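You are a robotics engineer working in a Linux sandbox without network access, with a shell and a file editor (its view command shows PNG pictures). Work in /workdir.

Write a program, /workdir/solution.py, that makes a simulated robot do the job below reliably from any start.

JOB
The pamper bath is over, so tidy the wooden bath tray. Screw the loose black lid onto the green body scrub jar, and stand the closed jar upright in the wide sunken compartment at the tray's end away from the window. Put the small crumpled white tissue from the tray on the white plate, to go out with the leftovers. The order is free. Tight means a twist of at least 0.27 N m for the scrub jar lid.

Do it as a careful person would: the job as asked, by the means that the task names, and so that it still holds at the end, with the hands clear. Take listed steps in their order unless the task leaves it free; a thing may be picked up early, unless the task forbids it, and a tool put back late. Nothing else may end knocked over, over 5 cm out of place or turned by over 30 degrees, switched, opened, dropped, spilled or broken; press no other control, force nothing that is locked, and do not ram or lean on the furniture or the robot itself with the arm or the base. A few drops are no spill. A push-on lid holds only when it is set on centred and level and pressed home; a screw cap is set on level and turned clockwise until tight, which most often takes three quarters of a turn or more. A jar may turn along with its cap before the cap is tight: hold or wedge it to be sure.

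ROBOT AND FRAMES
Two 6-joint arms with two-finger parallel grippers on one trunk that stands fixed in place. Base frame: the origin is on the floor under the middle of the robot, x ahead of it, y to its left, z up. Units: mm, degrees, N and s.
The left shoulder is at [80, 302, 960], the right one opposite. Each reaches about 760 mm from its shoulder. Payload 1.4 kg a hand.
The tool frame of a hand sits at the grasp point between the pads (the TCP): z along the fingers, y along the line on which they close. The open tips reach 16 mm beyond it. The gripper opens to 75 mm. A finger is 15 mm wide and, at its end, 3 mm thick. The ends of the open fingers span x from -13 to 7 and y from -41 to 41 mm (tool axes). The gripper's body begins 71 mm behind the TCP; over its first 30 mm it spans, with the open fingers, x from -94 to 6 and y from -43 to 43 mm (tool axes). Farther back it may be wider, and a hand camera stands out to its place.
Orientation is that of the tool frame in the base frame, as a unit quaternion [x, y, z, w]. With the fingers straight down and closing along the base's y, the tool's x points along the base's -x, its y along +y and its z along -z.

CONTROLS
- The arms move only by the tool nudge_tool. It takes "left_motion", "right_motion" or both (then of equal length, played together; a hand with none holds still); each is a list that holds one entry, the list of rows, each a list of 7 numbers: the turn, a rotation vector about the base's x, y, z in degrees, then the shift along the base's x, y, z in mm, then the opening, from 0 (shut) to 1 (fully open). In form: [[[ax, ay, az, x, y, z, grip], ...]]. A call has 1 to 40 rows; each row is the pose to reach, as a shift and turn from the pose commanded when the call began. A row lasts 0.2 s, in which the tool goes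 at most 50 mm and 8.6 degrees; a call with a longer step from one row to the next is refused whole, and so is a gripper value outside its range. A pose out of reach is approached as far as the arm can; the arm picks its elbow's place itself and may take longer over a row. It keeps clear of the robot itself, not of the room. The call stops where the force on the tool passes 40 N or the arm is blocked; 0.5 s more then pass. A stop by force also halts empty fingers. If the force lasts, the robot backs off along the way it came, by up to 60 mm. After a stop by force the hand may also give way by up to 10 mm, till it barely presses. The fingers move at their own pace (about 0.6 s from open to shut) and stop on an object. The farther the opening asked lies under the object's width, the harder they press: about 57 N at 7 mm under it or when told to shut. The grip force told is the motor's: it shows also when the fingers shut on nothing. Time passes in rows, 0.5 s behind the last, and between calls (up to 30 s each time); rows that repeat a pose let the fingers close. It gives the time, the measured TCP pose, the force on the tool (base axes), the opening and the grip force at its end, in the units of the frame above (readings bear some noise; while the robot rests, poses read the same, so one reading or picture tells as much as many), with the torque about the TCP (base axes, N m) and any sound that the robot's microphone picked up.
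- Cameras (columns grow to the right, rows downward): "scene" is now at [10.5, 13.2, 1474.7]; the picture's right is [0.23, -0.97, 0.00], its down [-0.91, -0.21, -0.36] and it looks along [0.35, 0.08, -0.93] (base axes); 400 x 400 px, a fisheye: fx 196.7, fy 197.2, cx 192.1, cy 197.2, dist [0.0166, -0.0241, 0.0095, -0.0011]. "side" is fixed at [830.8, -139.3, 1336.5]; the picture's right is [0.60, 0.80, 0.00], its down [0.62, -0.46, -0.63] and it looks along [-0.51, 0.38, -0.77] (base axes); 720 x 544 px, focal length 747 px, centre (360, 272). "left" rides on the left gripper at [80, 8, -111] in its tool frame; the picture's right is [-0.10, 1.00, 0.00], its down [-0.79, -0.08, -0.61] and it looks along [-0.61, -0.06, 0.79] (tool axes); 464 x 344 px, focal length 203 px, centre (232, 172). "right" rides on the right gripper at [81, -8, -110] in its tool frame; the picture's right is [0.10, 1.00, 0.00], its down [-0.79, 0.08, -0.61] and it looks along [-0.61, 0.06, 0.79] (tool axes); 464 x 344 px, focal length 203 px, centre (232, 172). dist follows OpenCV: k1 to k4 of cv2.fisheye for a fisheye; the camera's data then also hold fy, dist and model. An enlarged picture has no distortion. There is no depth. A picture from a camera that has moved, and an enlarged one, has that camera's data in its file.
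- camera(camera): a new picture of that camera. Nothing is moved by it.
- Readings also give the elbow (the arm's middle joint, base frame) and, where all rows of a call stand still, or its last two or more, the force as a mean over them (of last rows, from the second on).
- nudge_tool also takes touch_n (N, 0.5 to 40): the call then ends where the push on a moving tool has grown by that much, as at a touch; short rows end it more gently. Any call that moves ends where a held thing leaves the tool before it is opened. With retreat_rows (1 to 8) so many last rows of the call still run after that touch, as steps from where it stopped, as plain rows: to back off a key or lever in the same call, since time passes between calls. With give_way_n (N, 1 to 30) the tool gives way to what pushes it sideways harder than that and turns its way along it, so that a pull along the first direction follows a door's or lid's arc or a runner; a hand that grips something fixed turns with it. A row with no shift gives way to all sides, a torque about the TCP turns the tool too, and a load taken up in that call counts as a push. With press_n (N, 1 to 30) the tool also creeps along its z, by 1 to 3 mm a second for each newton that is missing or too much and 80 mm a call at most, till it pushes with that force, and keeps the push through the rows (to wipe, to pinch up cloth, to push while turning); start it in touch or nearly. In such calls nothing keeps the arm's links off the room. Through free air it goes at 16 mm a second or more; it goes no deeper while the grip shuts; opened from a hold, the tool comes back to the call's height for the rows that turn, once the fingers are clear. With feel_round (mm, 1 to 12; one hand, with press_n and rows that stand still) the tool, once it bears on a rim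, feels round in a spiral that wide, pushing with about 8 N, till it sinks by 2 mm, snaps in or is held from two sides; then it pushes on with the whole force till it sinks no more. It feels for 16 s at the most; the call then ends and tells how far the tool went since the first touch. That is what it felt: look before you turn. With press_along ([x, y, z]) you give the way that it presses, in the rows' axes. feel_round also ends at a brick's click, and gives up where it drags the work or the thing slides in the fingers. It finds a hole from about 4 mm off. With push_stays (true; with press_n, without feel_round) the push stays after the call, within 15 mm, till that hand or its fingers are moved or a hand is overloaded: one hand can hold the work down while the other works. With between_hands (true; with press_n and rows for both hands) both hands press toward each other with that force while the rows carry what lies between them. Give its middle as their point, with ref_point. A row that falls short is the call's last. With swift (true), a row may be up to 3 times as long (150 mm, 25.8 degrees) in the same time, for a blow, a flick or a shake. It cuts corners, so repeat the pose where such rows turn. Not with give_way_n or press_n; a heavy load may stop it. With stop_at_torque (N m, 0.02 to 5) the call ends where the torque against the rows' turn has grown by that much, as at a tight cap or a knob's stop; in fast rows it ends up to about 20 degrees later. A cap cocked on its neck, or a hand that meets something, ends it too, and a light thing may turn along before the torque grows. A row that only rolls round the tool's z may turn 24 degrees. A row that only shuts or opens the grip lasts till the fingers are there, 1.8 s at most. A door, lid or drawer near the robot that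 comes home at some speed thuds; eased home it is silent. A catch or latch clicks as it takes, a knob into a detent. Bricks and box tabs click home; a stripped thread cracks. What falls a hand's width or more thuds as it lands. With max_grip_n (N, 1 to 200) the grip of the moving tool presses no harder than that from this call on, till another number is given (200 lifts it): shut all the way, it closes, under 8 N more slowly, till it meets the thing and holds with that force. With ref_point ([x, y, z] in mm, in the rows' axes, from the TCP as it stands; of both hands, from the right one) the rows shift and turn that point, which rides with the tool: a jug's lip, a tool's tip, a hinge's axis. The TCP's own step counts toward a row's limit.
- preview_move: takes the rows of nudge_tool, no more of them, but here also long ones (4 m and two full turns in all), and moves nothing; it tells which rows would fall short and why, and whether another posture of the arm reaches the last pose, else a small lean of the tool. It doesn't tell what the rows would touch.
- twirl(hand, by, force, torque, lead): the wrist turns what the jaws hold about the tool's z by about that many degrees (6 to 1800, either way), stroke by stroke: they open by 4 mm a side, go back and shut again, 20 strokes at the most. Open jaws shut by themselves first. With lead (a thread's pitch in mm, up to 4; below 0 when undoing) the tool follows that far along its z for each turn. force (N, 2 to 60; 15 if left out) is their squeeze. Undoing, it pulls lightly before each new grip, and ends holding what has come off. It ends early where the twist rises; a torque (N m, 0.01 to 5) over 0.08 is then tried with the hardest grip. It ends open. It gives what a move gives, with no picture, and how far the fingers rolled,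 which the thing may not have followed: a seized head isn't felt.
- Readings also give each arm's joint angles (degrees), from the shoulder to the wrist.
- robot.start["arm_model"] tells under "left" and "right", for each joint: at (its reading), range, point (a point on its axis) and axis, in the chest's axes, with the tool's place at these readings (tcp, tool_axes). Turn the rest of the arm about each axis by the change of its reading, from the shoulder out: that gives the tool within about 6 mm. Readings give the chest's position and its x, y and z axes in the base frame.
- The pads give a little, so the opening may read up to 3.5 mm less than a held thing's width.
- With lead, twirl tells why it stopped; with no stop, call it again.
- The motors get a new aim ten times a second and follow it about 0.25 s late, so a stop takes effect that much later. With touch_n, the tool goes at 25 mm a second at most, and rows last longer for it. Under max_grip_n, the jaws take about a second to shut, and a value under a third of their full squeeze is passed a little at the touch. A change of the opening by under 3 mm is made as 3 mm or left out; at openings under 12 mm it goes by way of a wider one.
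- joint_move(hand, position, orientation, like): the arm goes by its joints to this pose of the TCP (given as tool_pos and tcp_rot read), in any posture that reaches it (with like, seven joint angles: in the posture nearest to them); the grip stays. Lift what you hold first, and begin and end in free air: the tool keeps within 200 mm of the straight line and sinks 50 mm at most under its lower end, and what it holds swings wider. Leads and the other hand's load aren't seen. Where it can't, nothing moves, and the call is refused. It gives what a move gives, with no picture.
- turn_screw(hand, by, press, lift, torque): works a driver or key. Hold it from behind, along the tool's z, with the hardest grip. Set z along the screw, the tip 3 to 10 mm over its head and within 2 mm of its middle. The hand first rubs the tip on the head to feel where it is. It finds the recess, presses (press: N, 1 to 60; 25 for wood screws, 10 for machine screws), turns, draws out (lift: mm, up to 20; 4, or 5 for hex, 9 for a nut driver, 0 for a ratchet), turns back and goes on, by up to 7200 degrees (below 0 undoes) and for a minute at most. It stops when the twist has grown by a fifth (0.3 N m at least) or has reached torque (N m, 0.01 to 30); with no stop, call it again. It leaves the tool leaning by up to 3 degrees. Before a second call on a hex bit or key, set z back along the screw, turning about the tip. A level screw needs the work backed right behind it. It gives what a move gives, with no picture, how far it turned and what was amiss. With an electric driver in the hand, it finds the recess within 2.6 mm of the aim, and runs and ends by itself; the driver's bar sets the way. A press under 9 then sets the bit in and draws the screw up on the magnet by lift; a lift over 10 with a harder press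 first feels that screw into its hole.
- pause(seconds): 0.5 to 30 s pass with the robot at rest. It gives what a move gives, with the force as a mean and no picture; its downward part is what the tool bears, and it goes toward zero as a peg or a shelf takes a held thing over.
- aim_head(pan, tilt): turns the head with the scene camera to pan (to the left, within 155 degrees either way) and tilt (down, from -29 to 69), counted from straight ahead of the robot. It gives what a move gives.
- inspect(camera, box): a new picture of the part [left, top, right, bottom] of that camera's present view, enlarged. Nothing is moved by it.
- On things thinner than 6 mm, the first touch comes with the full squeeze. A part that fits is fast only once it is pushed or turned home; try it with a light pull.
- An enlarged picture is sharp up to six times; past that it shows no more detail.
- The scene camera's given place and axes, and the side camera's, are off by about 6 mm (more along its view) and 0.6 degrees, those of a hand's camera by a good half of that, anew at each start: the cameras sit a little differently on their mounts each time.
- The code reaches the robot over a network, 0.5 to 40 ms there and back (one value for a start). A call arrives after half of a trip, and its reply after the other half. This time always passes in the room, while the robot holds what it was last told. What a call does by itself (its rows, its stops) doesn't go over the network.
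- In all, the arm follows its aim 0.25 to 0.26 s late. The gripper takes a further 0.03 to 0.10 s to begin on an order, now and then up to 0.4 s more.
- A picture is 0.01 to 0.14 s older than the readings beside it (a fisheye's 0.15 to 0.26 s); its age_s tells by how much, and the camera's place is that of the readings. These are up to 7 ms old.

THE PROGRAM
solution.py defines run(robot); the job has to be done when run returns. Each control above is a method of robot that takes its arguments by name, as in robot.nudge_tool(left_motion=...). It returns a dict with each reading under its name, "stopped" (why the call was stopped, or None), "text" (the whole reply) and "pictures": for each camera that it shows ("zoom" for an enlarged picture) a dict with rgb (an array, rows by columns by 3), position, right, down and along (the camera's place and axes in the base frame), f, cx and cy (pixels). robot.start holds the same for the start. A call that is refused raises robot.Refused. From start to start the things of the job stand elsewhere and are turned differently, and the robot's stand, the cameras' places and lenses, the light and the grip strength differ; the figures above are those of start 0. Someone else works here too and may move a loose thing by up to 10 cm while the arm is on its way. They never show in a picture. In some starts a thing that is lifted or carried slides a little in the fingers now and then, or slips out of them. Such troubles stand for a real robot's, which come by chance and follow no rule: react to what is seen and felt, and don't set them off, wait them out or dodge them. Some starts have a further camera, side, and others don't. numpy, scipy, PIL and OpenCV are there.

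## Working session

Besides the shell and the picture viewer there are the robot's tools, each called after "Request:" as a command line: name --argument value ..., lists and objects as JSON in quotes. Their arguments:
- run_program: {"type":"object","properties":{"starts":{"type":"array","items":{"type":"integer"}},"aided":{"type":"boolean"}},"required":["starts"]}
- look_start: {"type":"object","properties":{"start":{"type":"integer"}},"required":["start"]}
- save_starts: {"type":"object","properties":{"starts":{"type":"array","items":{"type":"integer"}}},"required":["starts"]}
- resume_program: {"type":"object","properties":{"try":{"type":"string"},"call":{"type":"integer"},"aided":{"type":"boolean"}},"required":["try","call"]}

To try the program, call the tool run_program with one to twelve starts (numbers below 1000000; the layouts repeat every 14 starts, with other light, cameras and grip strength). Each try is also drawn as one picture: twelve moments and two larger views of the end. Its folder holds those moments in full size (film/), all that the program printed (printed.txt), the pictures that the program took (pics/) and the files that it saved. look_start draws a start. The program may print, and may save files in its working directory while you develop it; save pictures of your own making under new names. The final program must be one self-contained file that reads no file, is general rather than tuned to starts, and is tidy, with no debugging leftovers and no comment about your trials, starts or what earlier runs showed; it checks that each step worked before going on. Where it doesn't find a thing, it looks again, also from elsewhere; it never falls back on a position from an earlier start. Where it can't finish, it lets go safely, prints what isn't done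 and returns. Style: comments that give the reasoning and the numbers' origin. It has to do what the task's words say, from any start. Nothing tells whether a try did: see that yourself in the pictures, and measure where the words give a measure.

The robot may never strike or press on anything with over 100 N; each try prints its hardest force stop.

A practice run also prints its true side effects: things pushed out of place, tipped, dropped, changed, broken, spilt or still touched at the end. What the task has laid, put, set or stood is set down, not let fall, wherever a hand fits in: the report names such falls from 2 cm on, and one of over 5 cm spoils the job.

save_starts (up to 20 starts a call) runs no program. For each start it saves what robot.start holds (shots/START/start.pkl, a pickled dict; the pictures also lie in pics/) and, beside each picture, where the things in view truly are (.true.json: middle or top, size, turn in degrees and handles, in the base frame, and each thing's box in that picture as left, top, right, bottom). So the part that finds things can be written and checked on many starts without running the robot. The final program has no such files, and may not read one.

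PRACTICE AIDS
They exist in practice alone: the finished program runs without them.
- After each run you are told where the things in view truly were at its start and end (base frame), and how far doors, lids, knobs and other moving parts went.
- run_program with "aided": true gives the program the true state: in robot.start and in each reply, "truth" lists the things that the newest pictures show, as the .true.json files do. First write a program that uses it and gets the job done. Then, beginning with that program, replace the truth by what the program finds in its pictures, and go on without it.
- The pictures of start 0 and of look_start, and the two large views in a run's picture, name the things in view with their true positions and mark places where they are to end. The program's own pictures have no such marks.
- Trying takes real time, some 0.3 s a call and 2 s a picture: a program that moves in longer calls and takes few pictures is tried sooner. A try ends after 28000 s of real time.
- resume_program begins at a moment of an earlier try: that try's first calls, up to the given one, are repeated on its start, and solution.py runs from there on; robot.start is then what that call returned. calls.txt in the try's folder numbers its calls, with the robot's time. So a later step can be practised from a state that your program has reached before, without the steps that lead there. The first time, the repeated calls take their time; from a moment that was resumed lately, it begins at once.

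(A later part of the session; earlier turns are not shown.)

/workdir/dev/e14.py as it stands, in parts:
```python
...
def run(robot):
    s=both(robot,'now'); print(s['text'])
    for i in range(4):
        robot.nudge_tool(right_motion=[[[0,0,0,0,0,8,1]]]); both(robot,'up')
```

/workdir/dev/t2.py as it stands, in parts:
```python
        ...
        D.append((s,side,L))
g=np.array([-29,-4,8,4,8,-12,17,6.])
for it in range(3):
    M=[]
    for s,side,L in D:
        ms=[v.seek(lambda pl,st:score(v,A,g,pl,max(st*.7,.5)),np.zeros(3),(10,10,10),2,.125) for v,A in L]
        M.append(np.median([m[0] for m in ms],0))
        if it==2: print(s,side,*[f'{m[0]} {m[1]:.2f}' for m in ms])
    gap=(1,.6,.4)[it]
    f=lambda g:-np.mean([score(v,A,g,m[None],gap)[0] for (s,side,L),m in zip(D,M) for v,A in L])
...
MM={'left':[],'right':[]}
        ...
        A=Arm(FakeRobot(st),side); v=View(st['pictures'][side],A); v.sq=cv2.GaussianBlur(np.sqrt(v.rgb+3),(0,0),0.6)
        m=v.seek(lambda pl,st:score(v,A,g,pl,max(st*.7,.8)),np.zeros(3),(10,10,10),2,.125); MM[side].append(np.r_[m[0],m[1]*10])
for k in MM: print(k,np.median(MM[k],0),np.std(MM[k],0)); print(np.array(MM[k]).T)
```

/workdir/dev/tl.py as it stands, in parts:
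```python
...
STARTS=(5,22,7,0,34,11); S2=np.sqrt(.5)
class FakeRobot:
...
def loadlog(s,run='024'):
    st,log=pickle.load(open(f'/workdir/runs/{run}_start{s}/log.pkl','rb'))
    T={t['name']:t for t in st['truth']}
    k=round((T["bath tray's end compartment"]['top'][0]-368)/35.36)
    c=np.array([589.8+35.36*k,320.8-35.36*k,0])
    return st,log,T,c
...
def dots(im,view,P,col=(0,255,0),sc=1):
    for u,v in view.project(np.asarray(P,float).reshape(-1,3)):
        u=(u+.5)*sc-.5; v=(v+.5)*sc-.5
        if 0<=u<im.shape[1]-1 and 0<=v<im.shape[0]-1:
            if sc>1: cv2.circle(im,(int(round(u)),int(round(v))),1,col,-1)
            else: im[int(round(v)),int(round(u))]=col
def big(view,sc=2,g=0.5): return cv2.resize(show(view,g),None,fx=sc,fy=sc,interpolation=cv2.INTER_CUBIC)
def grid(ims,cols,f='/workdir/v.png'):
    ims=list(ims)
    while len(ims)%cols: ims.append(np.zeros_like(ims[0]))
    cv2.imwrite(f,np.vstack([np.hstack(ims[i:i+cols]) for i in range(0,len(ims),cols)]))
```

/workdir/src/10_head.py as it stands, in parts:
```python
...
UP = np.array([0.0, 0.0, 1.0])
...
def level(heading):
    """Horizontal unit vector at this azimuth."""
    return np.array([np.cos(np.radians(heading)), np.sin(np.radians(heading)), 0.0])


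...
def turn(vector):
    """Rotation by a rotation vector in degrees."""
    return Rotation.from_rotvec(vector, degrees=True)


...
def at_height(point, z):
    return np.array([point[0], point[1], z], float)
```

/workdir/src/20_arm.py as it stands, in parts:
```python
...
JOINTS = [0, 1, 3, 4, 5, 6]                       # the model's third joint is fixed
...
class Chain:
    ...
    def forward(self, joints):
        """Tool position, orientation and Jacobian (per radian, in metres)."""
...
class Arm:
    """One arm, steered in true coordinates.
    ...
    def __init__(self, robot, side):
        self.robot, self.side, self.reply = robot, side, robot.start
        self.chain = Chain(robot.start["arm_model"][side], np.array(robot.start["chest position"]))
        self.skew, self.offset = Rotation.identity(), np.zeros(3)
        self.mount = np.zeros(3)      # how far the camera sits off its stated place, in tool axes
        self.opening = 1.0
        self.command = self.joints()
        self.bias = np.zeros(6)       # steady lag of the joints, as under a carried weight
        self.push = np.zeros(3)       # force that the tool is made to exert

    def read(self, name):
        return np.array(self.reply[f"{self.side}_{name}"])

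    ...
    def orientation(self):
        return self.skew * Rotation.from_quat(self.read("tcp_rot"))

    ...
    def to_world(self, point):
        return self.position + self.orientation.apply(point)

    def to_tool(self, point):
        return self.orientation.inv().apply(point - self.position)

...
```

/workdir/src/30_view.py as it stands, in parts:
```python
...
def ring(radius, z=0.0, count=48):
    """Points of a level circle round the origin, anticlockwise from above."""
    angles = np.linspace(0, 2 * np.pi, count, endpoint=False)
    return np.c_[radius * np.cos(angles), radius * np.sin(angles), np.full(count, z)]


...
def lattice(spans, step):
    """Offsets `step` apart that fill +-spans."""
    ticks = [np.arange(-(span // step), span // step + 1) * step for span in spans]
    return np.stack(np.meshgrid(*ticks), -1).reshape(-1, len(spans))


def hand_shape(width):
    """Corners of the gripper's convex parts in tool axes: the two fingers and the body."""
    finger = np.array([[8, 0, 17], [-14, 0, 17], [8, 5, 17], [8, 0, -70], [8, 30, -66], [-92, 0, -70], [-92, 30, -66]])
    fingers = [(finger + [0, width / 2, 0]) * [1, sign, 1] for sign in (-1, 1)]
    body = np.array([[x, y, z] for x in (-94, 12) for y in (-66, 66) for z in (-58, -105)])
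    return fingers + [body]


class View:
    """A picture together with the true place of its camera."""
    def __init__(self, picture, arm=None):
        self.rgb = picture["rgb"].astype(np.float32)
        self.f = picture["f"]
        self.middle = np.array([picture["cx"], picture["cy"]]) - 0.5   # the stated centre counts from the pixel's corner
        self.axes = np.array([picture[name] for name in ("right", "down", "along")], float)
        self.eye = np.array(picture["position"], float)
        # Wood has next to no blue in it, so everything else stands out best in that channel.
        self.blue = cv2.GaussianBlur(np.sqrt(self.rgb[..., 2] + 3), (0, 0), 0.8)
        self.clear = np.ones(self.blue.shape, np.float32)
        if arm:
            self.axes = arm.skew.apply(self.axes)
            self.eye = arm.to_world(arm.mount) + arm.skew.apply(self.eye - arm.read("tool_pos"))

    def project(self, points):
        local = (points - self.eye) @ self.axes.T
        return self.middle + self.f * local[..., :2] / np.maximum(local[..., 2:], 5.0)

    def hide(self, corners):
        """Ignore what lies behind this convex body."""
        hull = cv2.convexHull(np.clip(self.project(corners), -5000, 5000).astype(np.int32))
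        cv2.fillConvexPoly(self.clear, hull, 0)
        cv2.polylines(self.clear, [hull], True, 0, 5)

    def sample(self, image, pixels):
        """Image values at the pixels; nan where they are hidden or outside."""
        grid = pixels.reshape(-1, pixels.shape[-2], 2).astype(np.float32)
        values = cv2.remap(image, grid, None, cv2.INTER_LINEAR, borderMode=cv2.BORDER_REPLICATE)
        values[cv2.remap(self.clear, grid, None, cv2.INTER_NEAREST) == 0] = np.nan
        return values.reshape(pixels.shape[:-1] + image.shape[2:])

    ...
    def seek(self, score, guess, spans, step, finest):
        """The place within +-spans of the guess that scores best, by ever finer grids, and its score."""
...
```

View /workdir/v.png

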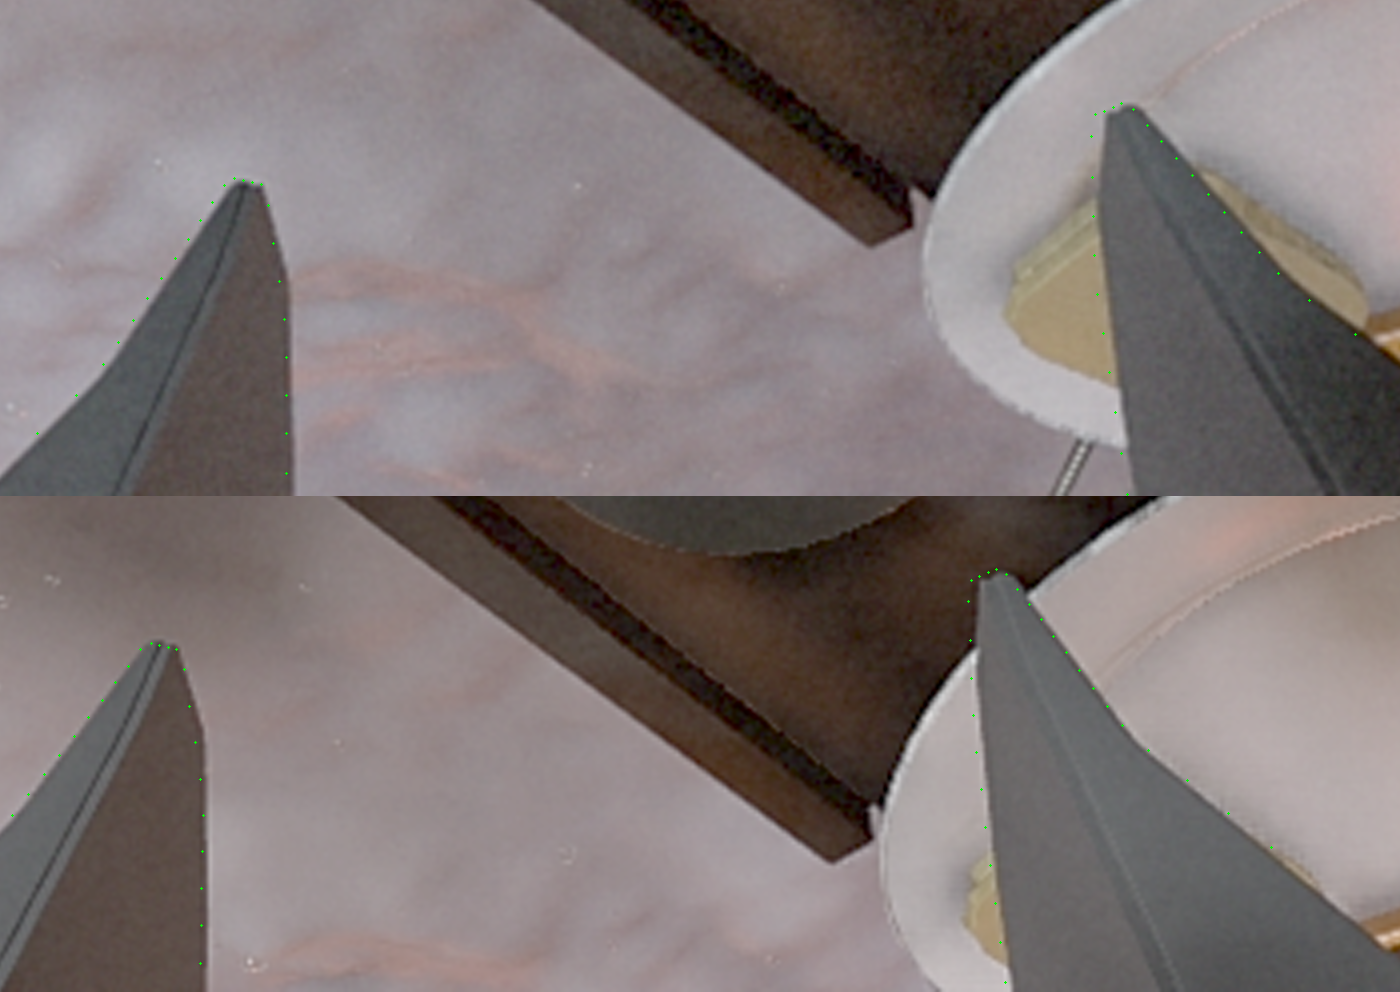

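```bash
cd /workdir/dev && cat > t3.py <<'E'
from tl import *
np.set_printoptions(precision=2)
for s in (22,11):
    st,log,T,c=loadlog(s)
    A=Arm(FakeRobot(st),'left'); p=st['pictures']['left']; print(A.to_tool(p['position']))
    for tag in log:
        if tag in('wide','rtip'): continue
        A.reply=log[tag][0]; print(tag,[A.to_tool(p['position']) for p in log[tag][1]],[p['age_s'] for p in log[tag][1]],A.read('grip_width'))
E
python3 t3.py
```

```text
[  82.35    8.17 -110.35]
over [array([  82.35,    6.96, -110.4 ])] [0.036] 74.9
tip [array([  82.4 ,    7.75, -110.77]), array([  82.4 ,    7.75, -110.77])] [0.042, 0.029] 45.1
jar [array([  82.13,    6.96, -110.45]), array([  82.13,    6.96, -110.45])] [0.047, 0.044] 74.9
comp [array([  82.33,    6.71, -110.32])] [0.023] 74.9
comp2 [array([  81.39,    9.66, -110.41])] [0.029] 74.9
lid [array([  82.43,    8.38, -110.73]), array([  82.43,    8.38, -110.73])] [0.037, 0.044] 74.9
touch [array([  81.96,    7.1 , -110.77])] [0.034] 0.0
tissue0 [array([  82.31,    7.75, -110.63]), array([  82.31,    7.75, -110.63])] [0.042, 0.038] 74.5
tissue [array([  82.16,    7.58, -111.96]), array([  82.16,    7.58, -111.96])] [0.049, 0.036] 74.5
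[  78.74    6.17 -109.94]
over [array([  78.23,    7.55, -110.46])] [0.038] 75.0
tip [array([  78.96,    6.98, -110.14]), array([  78.96,    6.98, -110.14])] [0.034, 0.021] 45.1
jar [array([  78.37,    8.43, -109.93]), array([  78.37,    8.43, -109.93])] [0.038, 0.015] 75.0
comp [array([  78.16,    8.14, -109.85])] [0.033] 75.0
comp2 [array([  81.  ,    5.82, -110.46])] [0.023] 75.0
lid [array([  78.67,    6.1 , -109.93]), array([  78.67,    6.1 , -109.93])] [0.042, 0.018] 75.0
touch [array([  78.25,    7.77, -109.8 ])] [0.04] 0.0
tissue0 [array([  78.6 ,    6.82, -109.76]), array([  78.59,    6.82, -109.86])] [0.019, 0.029] 75.0
tissue [array([  79.58,    6.99, -108.83]), array([  79.58,    6.99, -108.83])] [0.036, 0.046] 75.0
```

```bash
cd /workdir/dev && cat > t3.py <<'E'
from tl import *
np.set_printoptions(precision=2)
for s in (22,11):
    st,log,T,c=loadlog(s)
    A=Arm(FakeRobot(st),'left'); p=st['pictures']['left']
    cam=lambda p:Rotation.from_matrix(np.array([p[k] for k in('right','down','along')]).T)
    M=A.orientation.inv()*cam(p); m=A.to_tool(p['position'])
    for tag in log:
        if tag in('wide','rtip'): continue
        A.reply=log[tag][0]; p=log[tag][1][0]; Rc=cam(p)*M.inv(); tc=p['position']-Rc.apply(m)
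        tf,Rf,_=A.chain.forward(A.read('joint angles')[JOINTS])
        print(tag,'cam-read',(A.orientation.inv()*Rc).as_rotvec(degrees=True),A.to_tool(tc),'fk-read',(A.orientation.inv()*Rf).as_rotvec(degrees=True),A.to_tool(tf),A.read('joint angles')[-3:])
E
python3 t3.py
```

```text
over cam-read [-0.1   0.   -0.06] [-0.   -0.92 -0.03] fk-read [-0.07 -0.01 -0.03] [0.02 0.01 0.24] [57.8 90.2 -5.1]
tip cam-read [ 0.    0.02 -0.05] [ 0.08 -0.35 -0.39] fk-read [-0.07 -0.07  0.01] [-0.24  0.31 -0.19] [31.  88.7 -9.7]
jar cam-read [ 0.05  0.03 -0.09] [-0.18 -1.18 -0.06] fk-read [-0.01  0.01  0.07] [-0.02 -0.07  0.05] [ 33.5  87.7 -25.8]
comp cam-read [-0.04 -0.02 -0.01] [-0.06 -1.37 -0.  ] fk-read [-0.02  0.    0.07] [ 0.46 -0.63  0.06] [36.5 89.3 -9.6]
comp2 cam-read [ 0.    0.08 -0.03] [-0.82  1.53  0.05] fk-read [-0.13 -0.09  0.07] [-0.06  0.54  0.26] [ 37.4 101.8  98.7]
lid cam-read [ 0.04  0.   -0.01] [ 0.09  0.17 -0.38] fk-read [-0.09  0.03  0.12] [ 0.68 -0.04  0.2 ] [37.5 97.2 35.8]
touch cam-read [-0.04  0.03 -0.06] [-0.34 -0.9  -0.37] fk-read [-0.08  0.07  0.04] [ 0.35 -0.38  0.18] [23.7 90.8  4.7]
tissue0 cam-read [ 0.05  0.11 -0.11] [ 0.15 -0.35 -0.13] fk-read [ 0.03  0.01 -0.04] [-0.34 -0.19 -0.37] [ 31.   85.1 -28. ]
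tissue cam-read [ 0.09 -0.06 -0.14] [-0.32 -0.56 -1.7 ] fk-read [-0.02 -0.06 -0.06] [ 0.27  0.08 -0.05] [-33.3  57.3 -25.8]
over cam-read [ 0.07 -0.01  0.03] [-0.53  1.22 -0.54] fk-read [-0.   -0.02 -0.  ] [0.03 0.26 0.04] [58.  89.7 -4.8]
tip cam-read [ 0.08 -0.01  0.08] [ 0.22  0.56 -0.21] fk-read [ 0.03 -0.11  0.12] [-0.09  0.1  -0.06] [32.2 88.5 -9.9]
jar cam-read [ 0.03 -0.08  0.05] [-0.5   2.13 -0.1 ] fk-read [-0.03 -0.13  0.14] [-0.33  0.11 -0.1 ] [ 26.5  87.8 -23.8]
comp cam-read [ 0.15  0.02 -0.05] [-0.55  1.75  0.1 ] fk-read [ 0.15  0.02 -0.03] [ 0.02 -0.4   0.42] [36.6 89.2 -9.5]
comp2 cam-read [0.06 0.02 0.03] [ 2.31 -0.49 -0.49] fk-read [-0.01 -0.07  0.05] [-0.36  0.34  0.43] [ 37.3 101.7  98.6]
lid cam-read [ 0.07  0.06 -0.03] [ 0.04 -0.17  0.09] fk-read [ 0.02 -0.02 -0.  ] [-0.34 -0.29 -0.06] [37.4 97.2 35.9]
touch cam-read [0.15 0.02 0.09] [-0.44  1.19  0.15] fk-read [0.04 0.06 0.1 ] [0.38 0.45 0.49] [24.  90.6  4.7]
tissue0 cam-read [ 0.1  -0.05  0.03] [-0.22  0.43  0.11] fk-read [ 0.06 -0.04  0.11] [-0.18 -0.24  0.07] [ 30.   84.8 -28.1]
tissue cam-read [ 0.05  0.12 -0.07] [1.07 0.81 1.27] fk-read [-0.02  0.07  0.04] [-0.37  0.21  0.21] [-33.7  57.5 -25.6]
```

```bash
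cd /workdir && python3 - <<'E'
import re
s=open('src/20_arm.py').read()
s=s.replace("""        self.mount = np.zeros(3)      # how far the camera sits off its stated place, in tool axes
""","""        self.lens = self.to_tool(robot.start["pictures"][side]["position"])
""")
open('src/20_arm.py','w').write(s)
s=open('src/30_view.py').read()
s=s.replace("""            self.axes = arm.skew.apply(self.axes)
            self.eye = arm.to_world(arm.mount) + arm.skew.apply(self.eye - arm.read("tool_pos"))
""","""            self.axes, self.eye = arm.skew.apply(self.axes), arm.to_world(arm.lens)
""")
open('src/30_view.py','w').write(s)
s=open('dev/t2.py').read()
s=s.replace("M.append(np.median([m[0] for m in ms],0))","M.append(np.mean([m[0] for m in ms],0))").replace("range(3):\n    M=[]","range(4):\n    M=[]").replace("it==2","it==3").replace("(1,.6,.4)[it]","(.7,.4,.3,.3)[it]").replace("g=np.array([-29,-4,8,4,8,-12,17,6.])","g=np.array([-25.1,-7.9,10,4,7.9,-13,15,6.5])").replace("max(st*.7,.5)","max(st*.7,.35)")
s=s.replace("MM[side].append(np.r_[m[0],m[1]*10])","MM[side].append(np.r_[m[0]+A.lens,m[1]*10])").replace("; print(np.array(MM[k]).T)","").replace("np.median(MM[k],0)","np.mean(MM[k],0)")
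open('dev/t2.py','w').write(s)
E
cd dev; python3 t2.py
```

```text
[-25.1  -8.   10.2   4.7   7.9 -13.   14.6   6.5] -0.9589021 [ 1.8  0.3 -4.4]
[-25.5  -9.    9.9   5.    7.9 -13.   14.7   6.5] -0.93520665 [ 1.8  0.3 -4.1]
[-25.5  -9.2  10.3   5.1   7.8 -13.3  14.8   6.5] -0.909238 [ 1.7  0.3 -3.8]
5 left [ 0.5 -6.   0.2] 0.99 [ 0.5 -6.  -0.4] 0.95 [ 0.6 -6.  -0.1] 0.99 [ 0.4 -5.8  0.1] 0.91
5 right [ 1.6  0.2 -3.1] 0.91
22 left [-0.1  4.9 -7.1] 0.97 [-0.1  5.  -7.4] 0.91 [ 0.2  4.9 -7.6] 0.98 [-0.2  4.9 -7.2] 0.81
22 right [ 1.4  0.9 -4.5] 0.94
7 left [-0.5 -2.5 -7.9] 0.96 [-0.6 -2.5 -8. ] 0.94 [-1.1 -2.4 -7.4] 1.00 [-0.8 -2.2 -8.1] 0.79
7 right [ 2.2 -1.5 -5.1] 0.91
0 left [ 6.   2.5 -6. ] 0.97 [ 6.   2.6 -6. ] 0.92 [ 5.8  2.4 -5.6] 1.00 [ 6.1  2.8 -6.2] 0.83
0 right [-4.6  0.6 -1.8] 0.97
34 left [-0.6  2.1  5.4] 0.99 [-0.8  2.   5. ] 0.98 [-1.   2.2  5.5] 0.98 [-0.8  2.1  5.4] 0.87
34 right [2.  0.5 0.4] 0.91
11 left [ 4.4 -0.5 -5.9] 0.93 [ 4.5 -0.4 -6.2] 0.94 [ 4.4 -0.4 -5.6] 1.00 [ 4.6 -0.2 -6.4] 0.78
11 right [ 6.6  2.  -7.1] 0.94
[-25.4  -9.3  10.5   5.3   7.8 -13.3  14.7   6.4] -0.9117288 [ 1.5  0.3 -3.6]
left [  80.4    7.7 -110.9    8.5] [2.4 2.8 4.1 0.6]
right [  81.6   -6.5 -112.1    9.8] [3.  1.6 3.7 0.2]
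```

View /workdir/v.png

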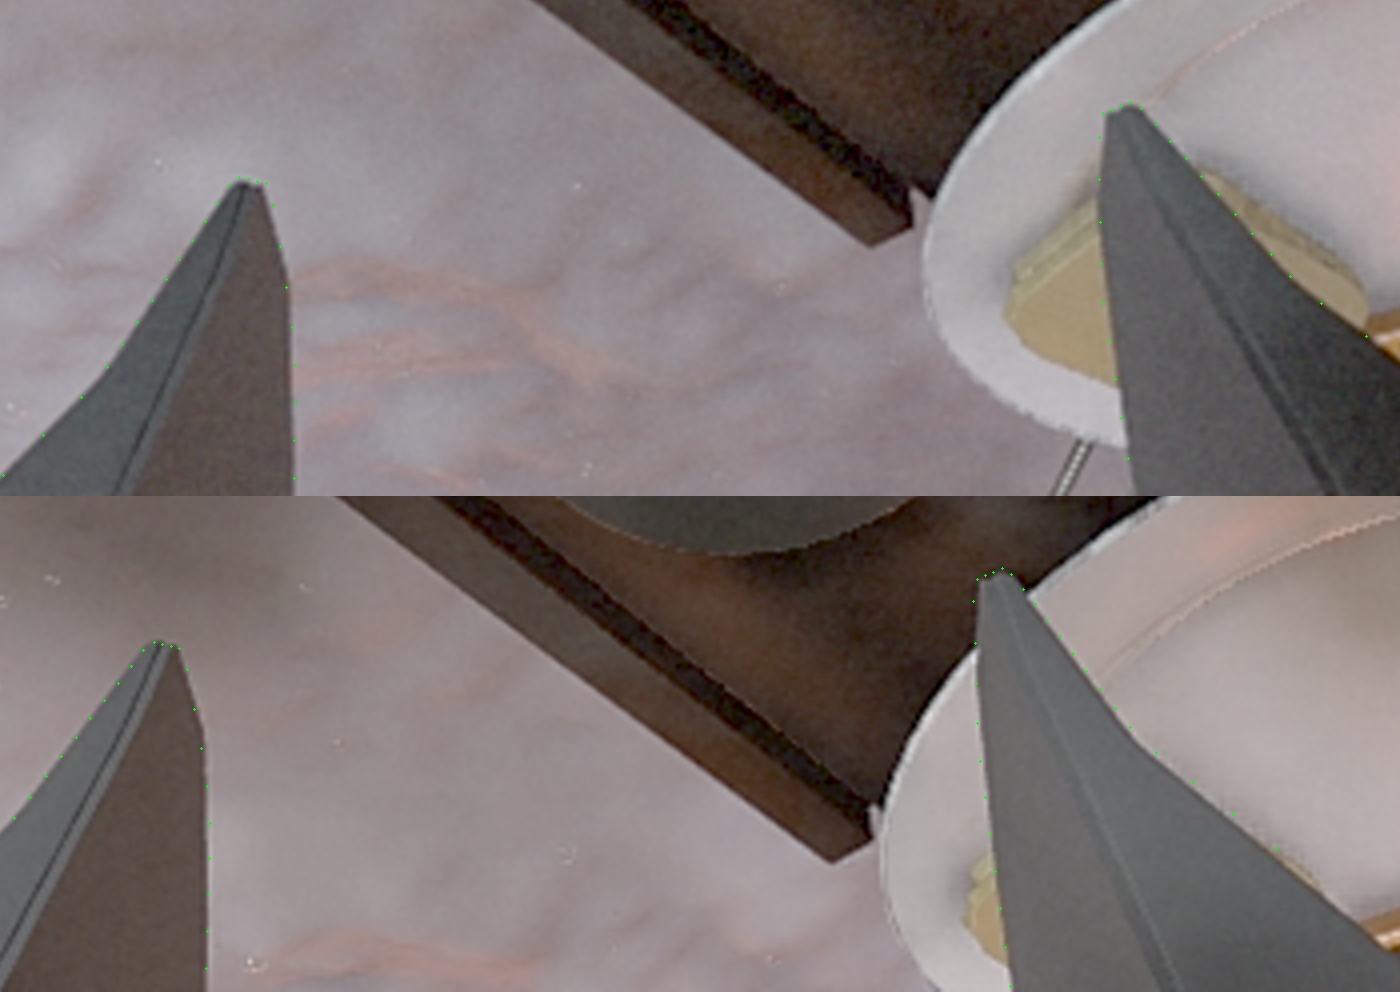

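```bash
cd /workdir && cat > src/40_things.py <<'E'


# ---------------------------------------------------------------- things

# Sizes and heights of the things, as measured on them.
DECK, FLOOR, RAIL = 588.0, 570.0, 599.0    # tray's top, compartment's floor, top of the frame
TRAY_HALF = 115.0
SLOT = 89.0                                # middle of the wide compartment, from the tray's near end
PLATE_RADIUS, PLATE_RIM, PLATE_WELL = 97.0, 608.5, 593.0
JAR_RADIUS, JAR_HEIGHT = 36.5, 82.0
THREAD_RADIUS, THREAD_DEPTHS = 33.5, (4.0, 8.5)   # the two white rings of the neck, below the rim
LID_RADIUS, LID_HEIGHT = 37.0, 14.0

# Outline of a finger as its camera sees it, in tool axes with y counted from the pad.
FINGER = np.array([[-25.4, 0, -14], [-9.3, 0, 10.5], [5.3, 0, 16], [6.4, 3, 16], [7, 7.8, -13.3], [7, 14.7, -30]])


def circle(radius, z=0.0, count=48):
    """Points of a ring and the way on from each."""
    points = ring(radius, z, count)
    return points, np.cross(UP, points) / radius


def stroke(start, end, spacing):
    """Points along a line and the way on from each."""
    length = np.linalg.norm(end - start)
    count = max(int(length / spacing), 3)
    return start + np.outer(np.arange(count) + 0.5, end - start) / count, np.tile((end - start) / length, (count, 1))


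def joined(pieces):
    return tuple(np.vstack(part) for part in zip(*pieces))


class Tray:
    """Places on the tray: `across` to the right of its middle line, `along` from its near end toward the window."""

    def __init__(self, end, heading):
        self.end, self.heading = at_height(end, 0), heading
        self.axes = np.array([level(heading - 90), level(heading), UP])

    def point(self, across, along, z):
        return self.end + np.array([across, along, z]) @ self.axes

    def local(self, point):
        return (point - self.end) @ self.axes.T

    def outline(self, eye, spacing=8.0):
        """The frame's outer top edges, clockwise; from outside a rail its wall shows instead of that edge."""
        across, along, _ = self.local(eye)
        lines = [((TRAY_HALF - 6, 0), (6 - TRAY_HALF, 0))] if along > 5 else []
        for first, last in ((6, 296), (388, 560)):   # both rails are interrupted beside the plate
            if across > 5 - TRAY_HALF:
                lines.append(((-TRAY_HALF, first), (-TRAY_HALF, last)))
            if across < TRAY_HALF - 5:
                lines.append(((TRAY_HALF, last), (TRAY_HALF, first)))
        return joined(stroke(self.point(*a, RAIL), self.point(*b, RAIL), spacing) for a, b in lines)


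def find_lens(arm, view):
    """Where the camera really sits on the hand, from where the fingertips show; returns how well they matched."""
    points, ahead = joined(stroke(a, b, 2.5) for a, b in zip(FINGER, FINGER[1:]))
    points = points + [0, arm.read("grip_width") / 2, 0]
    points, ahead = (np.vstack([half, half * [1, -1, 1]]) for half in (points, ahead))
    points = arm.to_world(points)
    aside = np.cross(arm.orientation.apply(ahead), points - view.eye)
    aside /= np.linalg.norm(aside, axis=1)[:, None]
    image = cv2.GaussianBlur(np.sqrt(view.rgb + 3), (0, 0), 0.8)

    def score(shifts, step):
        # The ground may be lighter or darker than the fingers, so any change of colour counts.
        moved, gap = points - arm.orientation.apply(shifts)[:, None], max(0.7 * step, 0.35) * aside
        change = view.sample(image, view.project(moved + gap)) - view.sample(image, view.project(moved - gap))
        return np.tanh(np.linalg.norm(np.nan_to_num(change), axis=-1) / 1.5).mean(1)

    shift, match = view.seek(score, np.zeros(3), (12, 12, 14), 2.0, 0.125)
    return arm.lens + shift, match
E
cat > dev/t4.py <<'E'
from tl import *
def register(arm,view,tray,plate,rough):
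    tcp=arm.position; rails=tray.outline(view.eye); rim=circle(PLATE_RADIUS,0,64)
    def outline(x):
        P,T=joined([rails,(rim[0]+plate+[x[6],x[7],0],rim[1])])
        back=turn(-x[:3])
        return tcp+back.apply(P-tcp-x[3:6]),back.apply(T)
    spread=np.array([3,3,3,10,10,10,3,3.])
    guesses=[np.r_[r,np.zeros(6)] for r in lattice((3,3),3)] if rough else [np.zeros(8)]
    x,m=max((view.fit(outline,g,spread,16 if rough else 8) for g in guesses),key=lambda r:r[1])
    return x,m,outline
if __name__=='__main__':
  ALL=[]; ims=[]
  for s in STARTS:
    st,log,T,c=loadlog(s); tray=Tray(c-402*level(45),45); plate=at_height(c+[-17,-48,0],PLATE_RIM)
    A=Arm(FakeRobot(st),'left'); A.reply=log['lid'][0]; A.lens,m=find_lens(A,View(log['lid'][1][1],A))
    for tag in ('over','tip','jar','comp','comp2','lid','touch','tissue0'):
        A.reply=log[tag][0]; v=View(log[tag][1][0],A)
        for part in hand_shape(A.read('grip_width')): v.hide(A.to_world(part))
        t=time.time(); x,m,ol=register(A,v,tray,plate,tag=='over')
        A.skew=turn(x[:3])*A.skew; A.offset=A.offset+x[3:6]
        print(s,tag,A.skew.as_rotvec(degrees=True),A.offset,x[6:],f'{m:.2f} {time.time()-t:.1f}s', f'tipz {A.to_world([5.3,0,16])[2]:.1f}' if tag=='touch' else '')
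        ALL.append((s,tag,A.skew,A.offset,A.lens))
        if s==22:
            im=big(v,1); im[v.clear==0]//=2; dots(im,v,ol(x)[0]); ims.append(im)
  grid(ims,3); pickle.dump(ALL,open('reg.pkl','wb'))
E
cd dev; python3 t4.py
```

```text
5 over [-0.9  1.1 -0. ] [4.8 2.7 2.4] [ 0.6 -1.6] 0.99 0.6s 
5 tip [-1.4  0.7 -0.9] [4.7 1.  2.8] [ 1.6 -1.4] 0.92 0.0s 
5 jar [-0.4  1.2 -0.4] [4.4 1.3 5.1] [ 3.3 -2.1] 0.95 0.0s 
5 comp [-0.4  0.4  0.3] [0.1 4.2 2.9] [0.5 0.1] 0.90 0.0s 
5 comp2 [-0.8 -0.   0.4] [0.6 5.8 2. ] [-1.   0.9] 0.87 0.0s 
5 lid [-1.2  0.  -0.3] [-0.5  4.7  2.3] [-0.6  0.8] 0.91 0.0s 
5 touch [-0.4  0.4  0.1] [1.  4.8 2.5] [-0.1  0.1] 0.96 0.0s tipz 573.4
5 tissue0 [-1.7 -0.5 -0.6] [ 5.8 -2.9 -0.7] [ 1.9 -1.6] 0.94 0.0s 
22 over [ 0.5  0.3 -1.2] [ 4.2 -0.9  2.1] [-0.3 -2.3] 0.96 0.4s 
22 tip [-0.2  0.5 -2.2] [3.2 0.8 3.9] [ 0.8 -0.8] 0.92 0.0s 
22 jar [ 0.5  0.8 -1.9] [ 4.4 -0.3  4.9] [ 2.5 -0.8] 0.95 0.0s 
22 comp [ 0.6 -0.2 -1.2] [0.6 2.3 3.1] [-0.3  0.3] 0.83 0.0s 
22 comp2 [ 1.1 -0.6 -1.2] [0.4 4.9 2.5] [-0.1 -0.1] 0.85 0.0s 
22 lid [ 0.5 -0.9 -1.4] [-0.4  3.8  2.1] [-0.5  0.6] 0.94 0.0s 
22 touch [ 1.  -0.4 -1.2] [0.8 3.8 2.9] [-0.1  0. ] 0.77 0.0s tipz 573.2
22 tissue0 [-0.4  0.5 -1.8] [ 7.  -3.9  0.6] [ 2.  -1.8] 0.97 0.0s 
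7 over [1.8 3.  2.4] [2.3 5.5 2.3] [-1.  -2.5] 0.99 0.6s 
7 tip [-0.4  3.3  2.4] [0.8 0.6 0.4] [0.2 0.3] 0.98 0.0s 
7 jar [1.5 4.1 1.8] [3.  5.7 4.4] [ 2.2 -2.1] 1.00 0.0s 
7 comp [2.4 2.6 2.2] [ 1.5 10.6  2.4] [-0.8 -0.8] 0.86 0.1s 
7 comp2 [2.7 2.3 2.1] [ 3.1 12.2 -1. ] [-0.3 -0. ] 0.82 0.0s 
7 lid [1.3 2.4 2.2] [ 0.6 10.8 -1.1] [-0.6  0.9] 0.92 0.1s 
7 touch [1.5 4.2 2.1] [ 4.1 17.8  4.3] [-0.7 -0.2] 0.92 0.0s tipz 576.2
7 tissue0 [-1.4  5.9  2. ] [-0.1 16.5  2.1] [ 0.7 -0.2] 0.09 0.1s 
0 over [ 0.5 -3.5  1.4] [ 2.1 -4.3  3.7] [-0.2 -2.2] 0.97 0.6s 
0 tip [ 1.2 -3.1  1.2] [ 2.7 -1.6  4.5] [ 0.8 -1.1] 0.92 0.0s 
0 jar [ 0.9 -3.   1.1] [ 3.  -2.1  7.8] [ 2.5 -1.3] 0.94 0.0s 
0 comp [ 0.  -3.4  1.2] [-0.3 -5.6  7.3] [-0.4  0.4] 0.82 0.1s 
0 comp2 [ 0.2 -4.9  1.3] [ 0.8 -2.4  6. ] [-0.5  0.1] 0.93 0.0s 
0 lid [-0.2 -4.7  1.7] [-0.4 -3.6  6.4] [-0.4  0.6] 0.87 0.0s 
0 touch [-1.  -1.3  0.9] [ 0.6  2.3 10.8] [-0.  -0.9] 0.70 0.1s tipz 578.9
0 tissue0 [-1.8 -1.9  3.1] [-10.    9.    1.2] [ 2.2 -1.8] 0.54 0.0s 
34 over [-6.5 -5.6  2.6] [11.4 -8.2 16.6] [ 1.3 -0.8] 0.97 0.8s 
34 tip [-6.7 -5.9  4.2] [ 8.4 -8.6 22.9] [-0.2  0.5] 0.15 0.1s 
34 jar [-6.9 -8.5  7.6] [ 14.3 -20.3  27.1] [-0.1  2. ] 0.31 0.1s 
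34 comp [-7.2 -9.4  5.2] [  7.7 -17.9  35.2] [-0.4 -0.7] 0.25 0.0s 
34 comp2 [ -6.7 -10.6   5. ] [  9.7 -15.8  37.6] [-0.5  0.1] 0.14 0.0s 
34 lid [-6.2 -7.1  4.5] [ 18.1 -15.1  29.4] [-1.8  1. ] 0.23 0.1s 
34 touch [-5.  -6.3  4.6] [ 21.1 -11.5  32. ] [-0.4 -0. ] 0.28 0.1s tipz 598.9
34 tissue0 [-5.7 -3.4  6.7] [ 14.2 -12.3  26.1] [ 1.  -0.2] 0.18 0.1s 
11 over [1.2 3.  2.5] [2.6 4.4 2.7] [-0.2 -2.1] 1.00 0.6s 
11 tip [-0.7  2.7  1.9] [1.3 0.4 1. ] [ 1.  -0.5] 0.96 0.0s 
11 jar [1.  3.7 1.7] [2.3 2.9 4.5] [ 3.1 -2.2] 0.95 0.0s 
11 comp [1.5 2.4 2.5] [0.9 9.4 3.8] [ 0.1 -0.5] 0.88 0.0s 
11 comp2 [1.5 1.6 2.4] [ 3.2 12.5  1.6] [-0.7  0.2] 0.86 0.0s 
11 lid [0.3 1.7 2.2] [-0.1  8.4  0.6] [-0.5  1.2] 0.85 0.0s 
11 touch [1.5 2.  2.6] [1.5 8.4 2.6] [-0.1  0. ] 0.91 0.0s tipz 573.1
11 tissue0 [ 1.6 -1.1 -0.2] [ 1.3 -2.1  7.6] [0.6 0.3] 0.36 0.1s 
```

View /workdir/v.png

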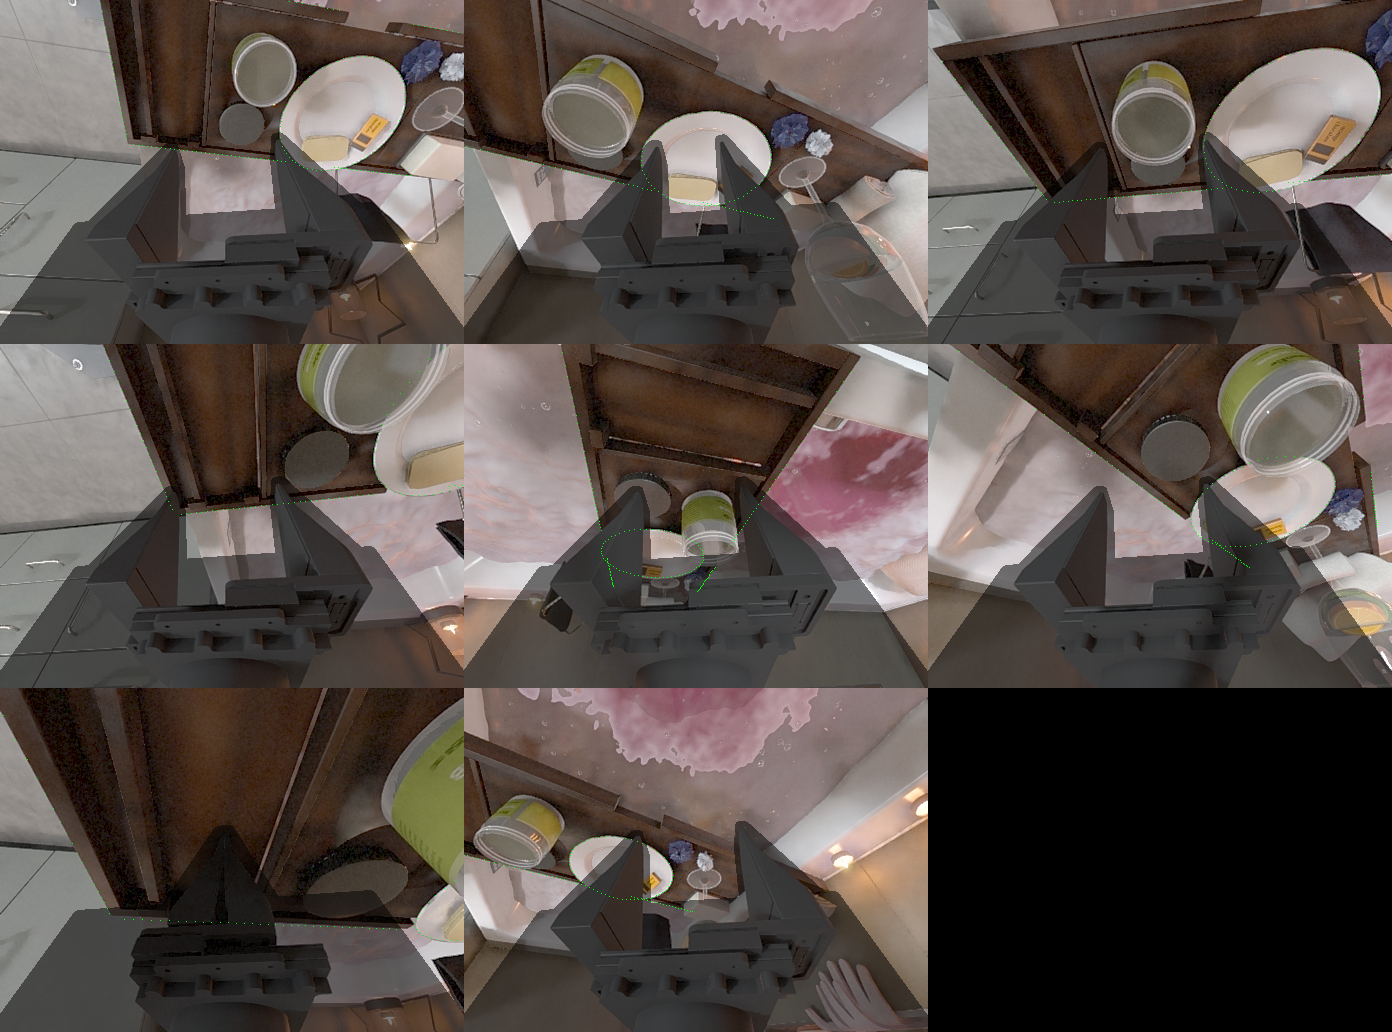

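```bash
cd /workdir/dev; sed -i 's/if s==22:/if s==34:/; s/for s in STARTS:/for s in (34,):/' t4.py; python3 t4.py >/dev/null; sed -i 's/for s in (34,):/for s in STARTS:/' t4.py; grep -i "tray\|plate" ../runs/024_start34/*.txt | head
```

```text
(no output)
```

View /workdir/v.png

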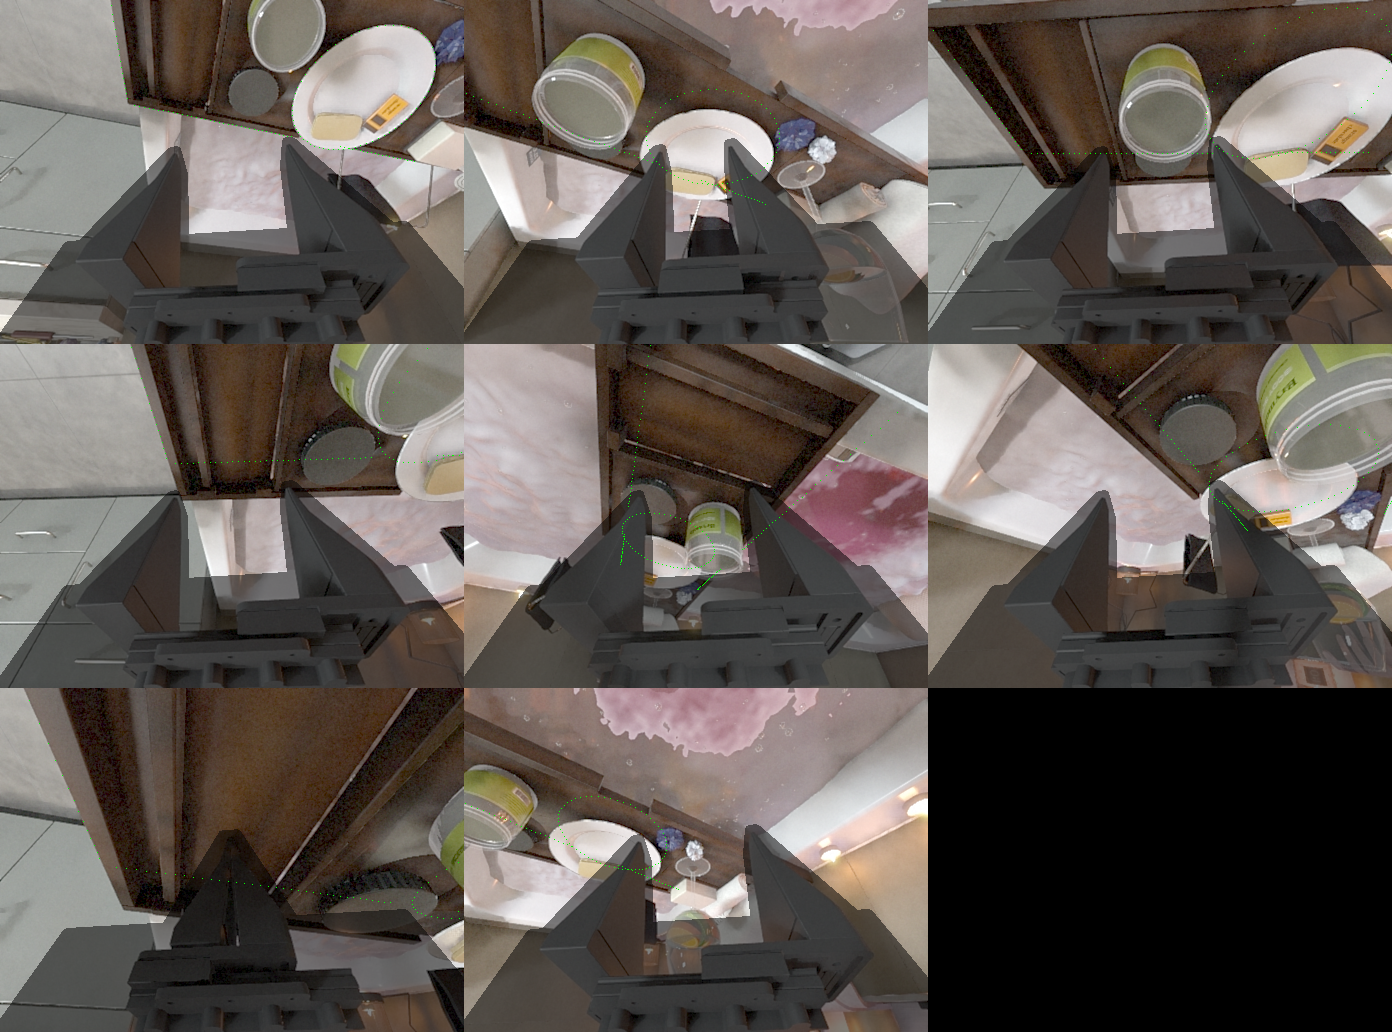

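```bash
cd /workdir/dev; cat > t5.py <<'E'
from t4 import *
ALL=[]
for s in STARTS:
    st,log,T,c=loadlog(s); tray=Tray(c-402*level(45),45); plate=at_height(c+[-17,-48,0],PLATE_RIM)
    A=Arm(FakeRobot(st),'left'); A.reply=log['lid'][0]; A.lens,m=find_lens(A,View(log['lid'][1][1],A))
    for tag in ('over','tip','jar','comp','comp2','lid','touch','tissue0'):
        A.skew,A.offset=Rotation.identity(),np.zeros(3)
        A.reply=log[tag][0]; v=View(log[tag][1][0],A)
        for part in hand_shape(A.read('grip_width')): v.hide(A.to_world(part))
        x,m,ol=register(A,v,tray,plate,True)
        if s in(34,7,0): print(s,tag,x[:3],x[3:6],f'{m:.2f}',A.read('joint angles')[JOINTS],A.to_tool(log[tag][1][0]['position']),A.read('ft_force'),A.read('ft_torque'))
        ALL.append((s,tag,x,m,A.lens))
pickle.dump(ALL,open('reg.pkl','wb'))
E
python3 t5.py
```

```text
7 over [1.8 3.  2.4] [2.3 5.5 2.3] 0.99 [22.7 42.2 88.4 49.1 89.4 -7.1] [  81.6    6.4 -110.9] [-5.7  1.6  0.2] [-0.  -0.1  0.1]
7 tip [-0.6  2.9  2.5] [ 0.3  0.5 -1.6] 0.98 [  0.8  47.9  99.5  25.5  88.  -14.3] [  81.6    7.  -110.8] [-2.7  0.4  1.3] [0.  0.1 0. ]
7 jar [1.5 4.  1.8] [2.9 5.6 4.2] 1.00 [ 17.5  46.1 107.2  22.2  87.7 -27.6] [  81.3    6.3 -110.3] [-2.4  0.5  1.6] [ 0.  -0.  -0.1]
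7 comp [2.3 2.4 2.2] [1.1 9.9 1.3] 0.87 [ 34.1  49.   98.8  27.1  89.1 -10.7] [  81.     6.3 -110.7] [-0.4 -0.8  1.7] [-0.  0.  0.]
7 comp2 [2.3 2.  2.1] [ 1.3 12.3 -0.6] 0.83 [ 31.9  47.5 105.7  27.8 101.9  97.2] [  81.3    9.2 -110.7] [ 1.2 -0.7 -2.1] [-0.  0.  0.]
7 lid [1.2 2.4 2.2] [-0.2 10.3 -1. ] 0.92 [24.5 56.6 87.  26.5 96.7 34. ] [  81.8    7.4 -110.7] [ 1.9 -1.4 -2.2] [ 0.  0. -0.]
7 touch [0.7 3.5 2.9] [-1.3 -4.4 -7.6] 0.90 [33.8 71.8 88.5 12.4 90.6  3.7] [  81.3    6.7 -110.6] [-3.9  2.5  8.6] [-0.   0.1 -0. ]
7 tissue0 [-2.5  3.5  1.9] [  5.5 -10.1  -0.7] 0.99 [-24.7  40.2 102.8  28.9  84.1 -34.5] [  81.7    7.1 -110.7] [-3.5 -2.6  1.1] [ 0. -0.  0.]
0 over [ 0.5 -3.5  1.4] [ 2.1 -4.3  3.7] 0.97 [22.6 42.8 87.8 49.4 89.6 -7.3] [  79.     8.6 -110.3] [-2.9  2.   0.7] [-0.  0. -0.]
0 tip [ 0.9 -3.   0.9] [2.7 0.1 5. ] 0.95 [  0.9  47.8  99.6  25.1  88.1 -13.9] [  79.2    7.8 -110.1] [ 0.8 -0.3  0.6] [0.1 0.1 0. ]
0 jar [ 0.9 -3.   1.1] [ 3.  -2.   7.8] 0.94 [ 16.6  45.3 108.7  21.3  87.6 -28.4] [  79.5    8.7 -110.3] [ 0.7 -0.2  1.3] [-0.   0.1 -0. ]
0 comp [-0.4 -4.   1.5] [-2.3 -4.7  6.5] 0.89 [ 34.   49.   99.   27.3  89.1 -11. ] [  79.4    8.9 -110.4] [ 0.2 -0.4 -2.9] [-0. -0.  0.]
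0 comp2 [ 0.3 -4.7  1.3] [ 2.  -2.2  5.8] 0.93 [ 32.1  47.6 105.8  28.3 101.9  97.3] [  79.8    6.8 -110.4] [-0.7  0.7  0.9] [ 0.  0. -0.]
0 lid [-0.1 -4.6  1.7] [-0.1 -3.8  6.3] 0.87 [24.7 56.5 86.9 26.6 96.9 34.2] [  79.3    7.4 -110.3] [-4.4  0.7  0.5] [ 0. -0.  0.]
0 touch [ 0.6 -1.5  0.1] [ -2.5 -11.3  -3.5] 0.71 [33.7 72.1 88.8 11.1 90.5  3.6] [  79.1    8.6 -110.5] [-3.3  2.5  8.8] [-0.1 -0.1 -0. ]
0 tissue0 [ 1.9 -2.4  1.1] [2.9 1.7 1.9] 0.99 [-24.9  40.3 102.8  29.   84.  -34.4] [  79.2    8.1 -110.3] [-3.4 -1.9  0.4] [ 0. -0.  0.]
34 over [-6.5 -5.6  2.6] [11.4 -8.2 16.6] 0.97 [27.1 68.7 38.1 72.8 90.1 -2.8] [  79.     6.7 -110.2] [ 5.5 -3.   1.6] [-0.   0.1  0. ]
34 tip [-3.7 -4.2  1.9] [ 2.5 -1.2  6.3] 0.95 [ 8.8 61.6 71.3 39.5 89.2 -6. ] [  79.4    6.  -110. ] [-3.9  1.1  1.8] [0.1 0.1 0.1]
34 jar [-4.  -2.8  2.3] [ 1.  -4.1  6.3] 0.95 [ 22.1  64.1  69.3  42.   88.3 -23. ] [  78.4    6.7 -109.7] [-3.8  2.   0.9] [-0.   0.   0.1]
34 comp [-4.9 -2.7  2.9] [-7.6 -5.6  4.6] 0.92 [36.4 68.7 57.5 48.5 89.4 -8.4] [  78.7    7.1 -110.2] [ 1.6 -0.6 -0.9] [-0.  0. -0.]
34 comp2 [-3.8 -2.6  3.3] [ 0.  -6.6  5. ] 0.81 [ 34.9  64.9  68.7  48.6 101.9 100.2] [  81.9    6.2 -110.8] [-3.6  2.9  1.4] [0. 0. 0.]
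34 lid [-5.7 -3.5  1.9] [-5.3 -3.4 10.6] 0.87 [ 30.3  70.6  58.4  33.8 104.   38.2] [  80.2    5.5 -110.3] [-0.2 -1.1  0.4] [ 0.  -0.1  0. ]
34 touch [-1.5 -0.  -0.5] [-2.2 -7.5 10.6] 0.69 [35.9 95.2 33.9 43.2 90.7  6. ] [  78.9    6.5 -110.1] [-2.3  1.7  6.4] [-0.1  0.   0. ]
34 tissue0 [-2.  -5.7  2. ] [5.9 2.3 5.4] 0.91 [-12.9  49.1  87.4  33.9  86.1 -22.3] [  79.3    5.8 -110.1] [-3.5 -0.9  2.1] [ 0.1 -0.   0.1]
```

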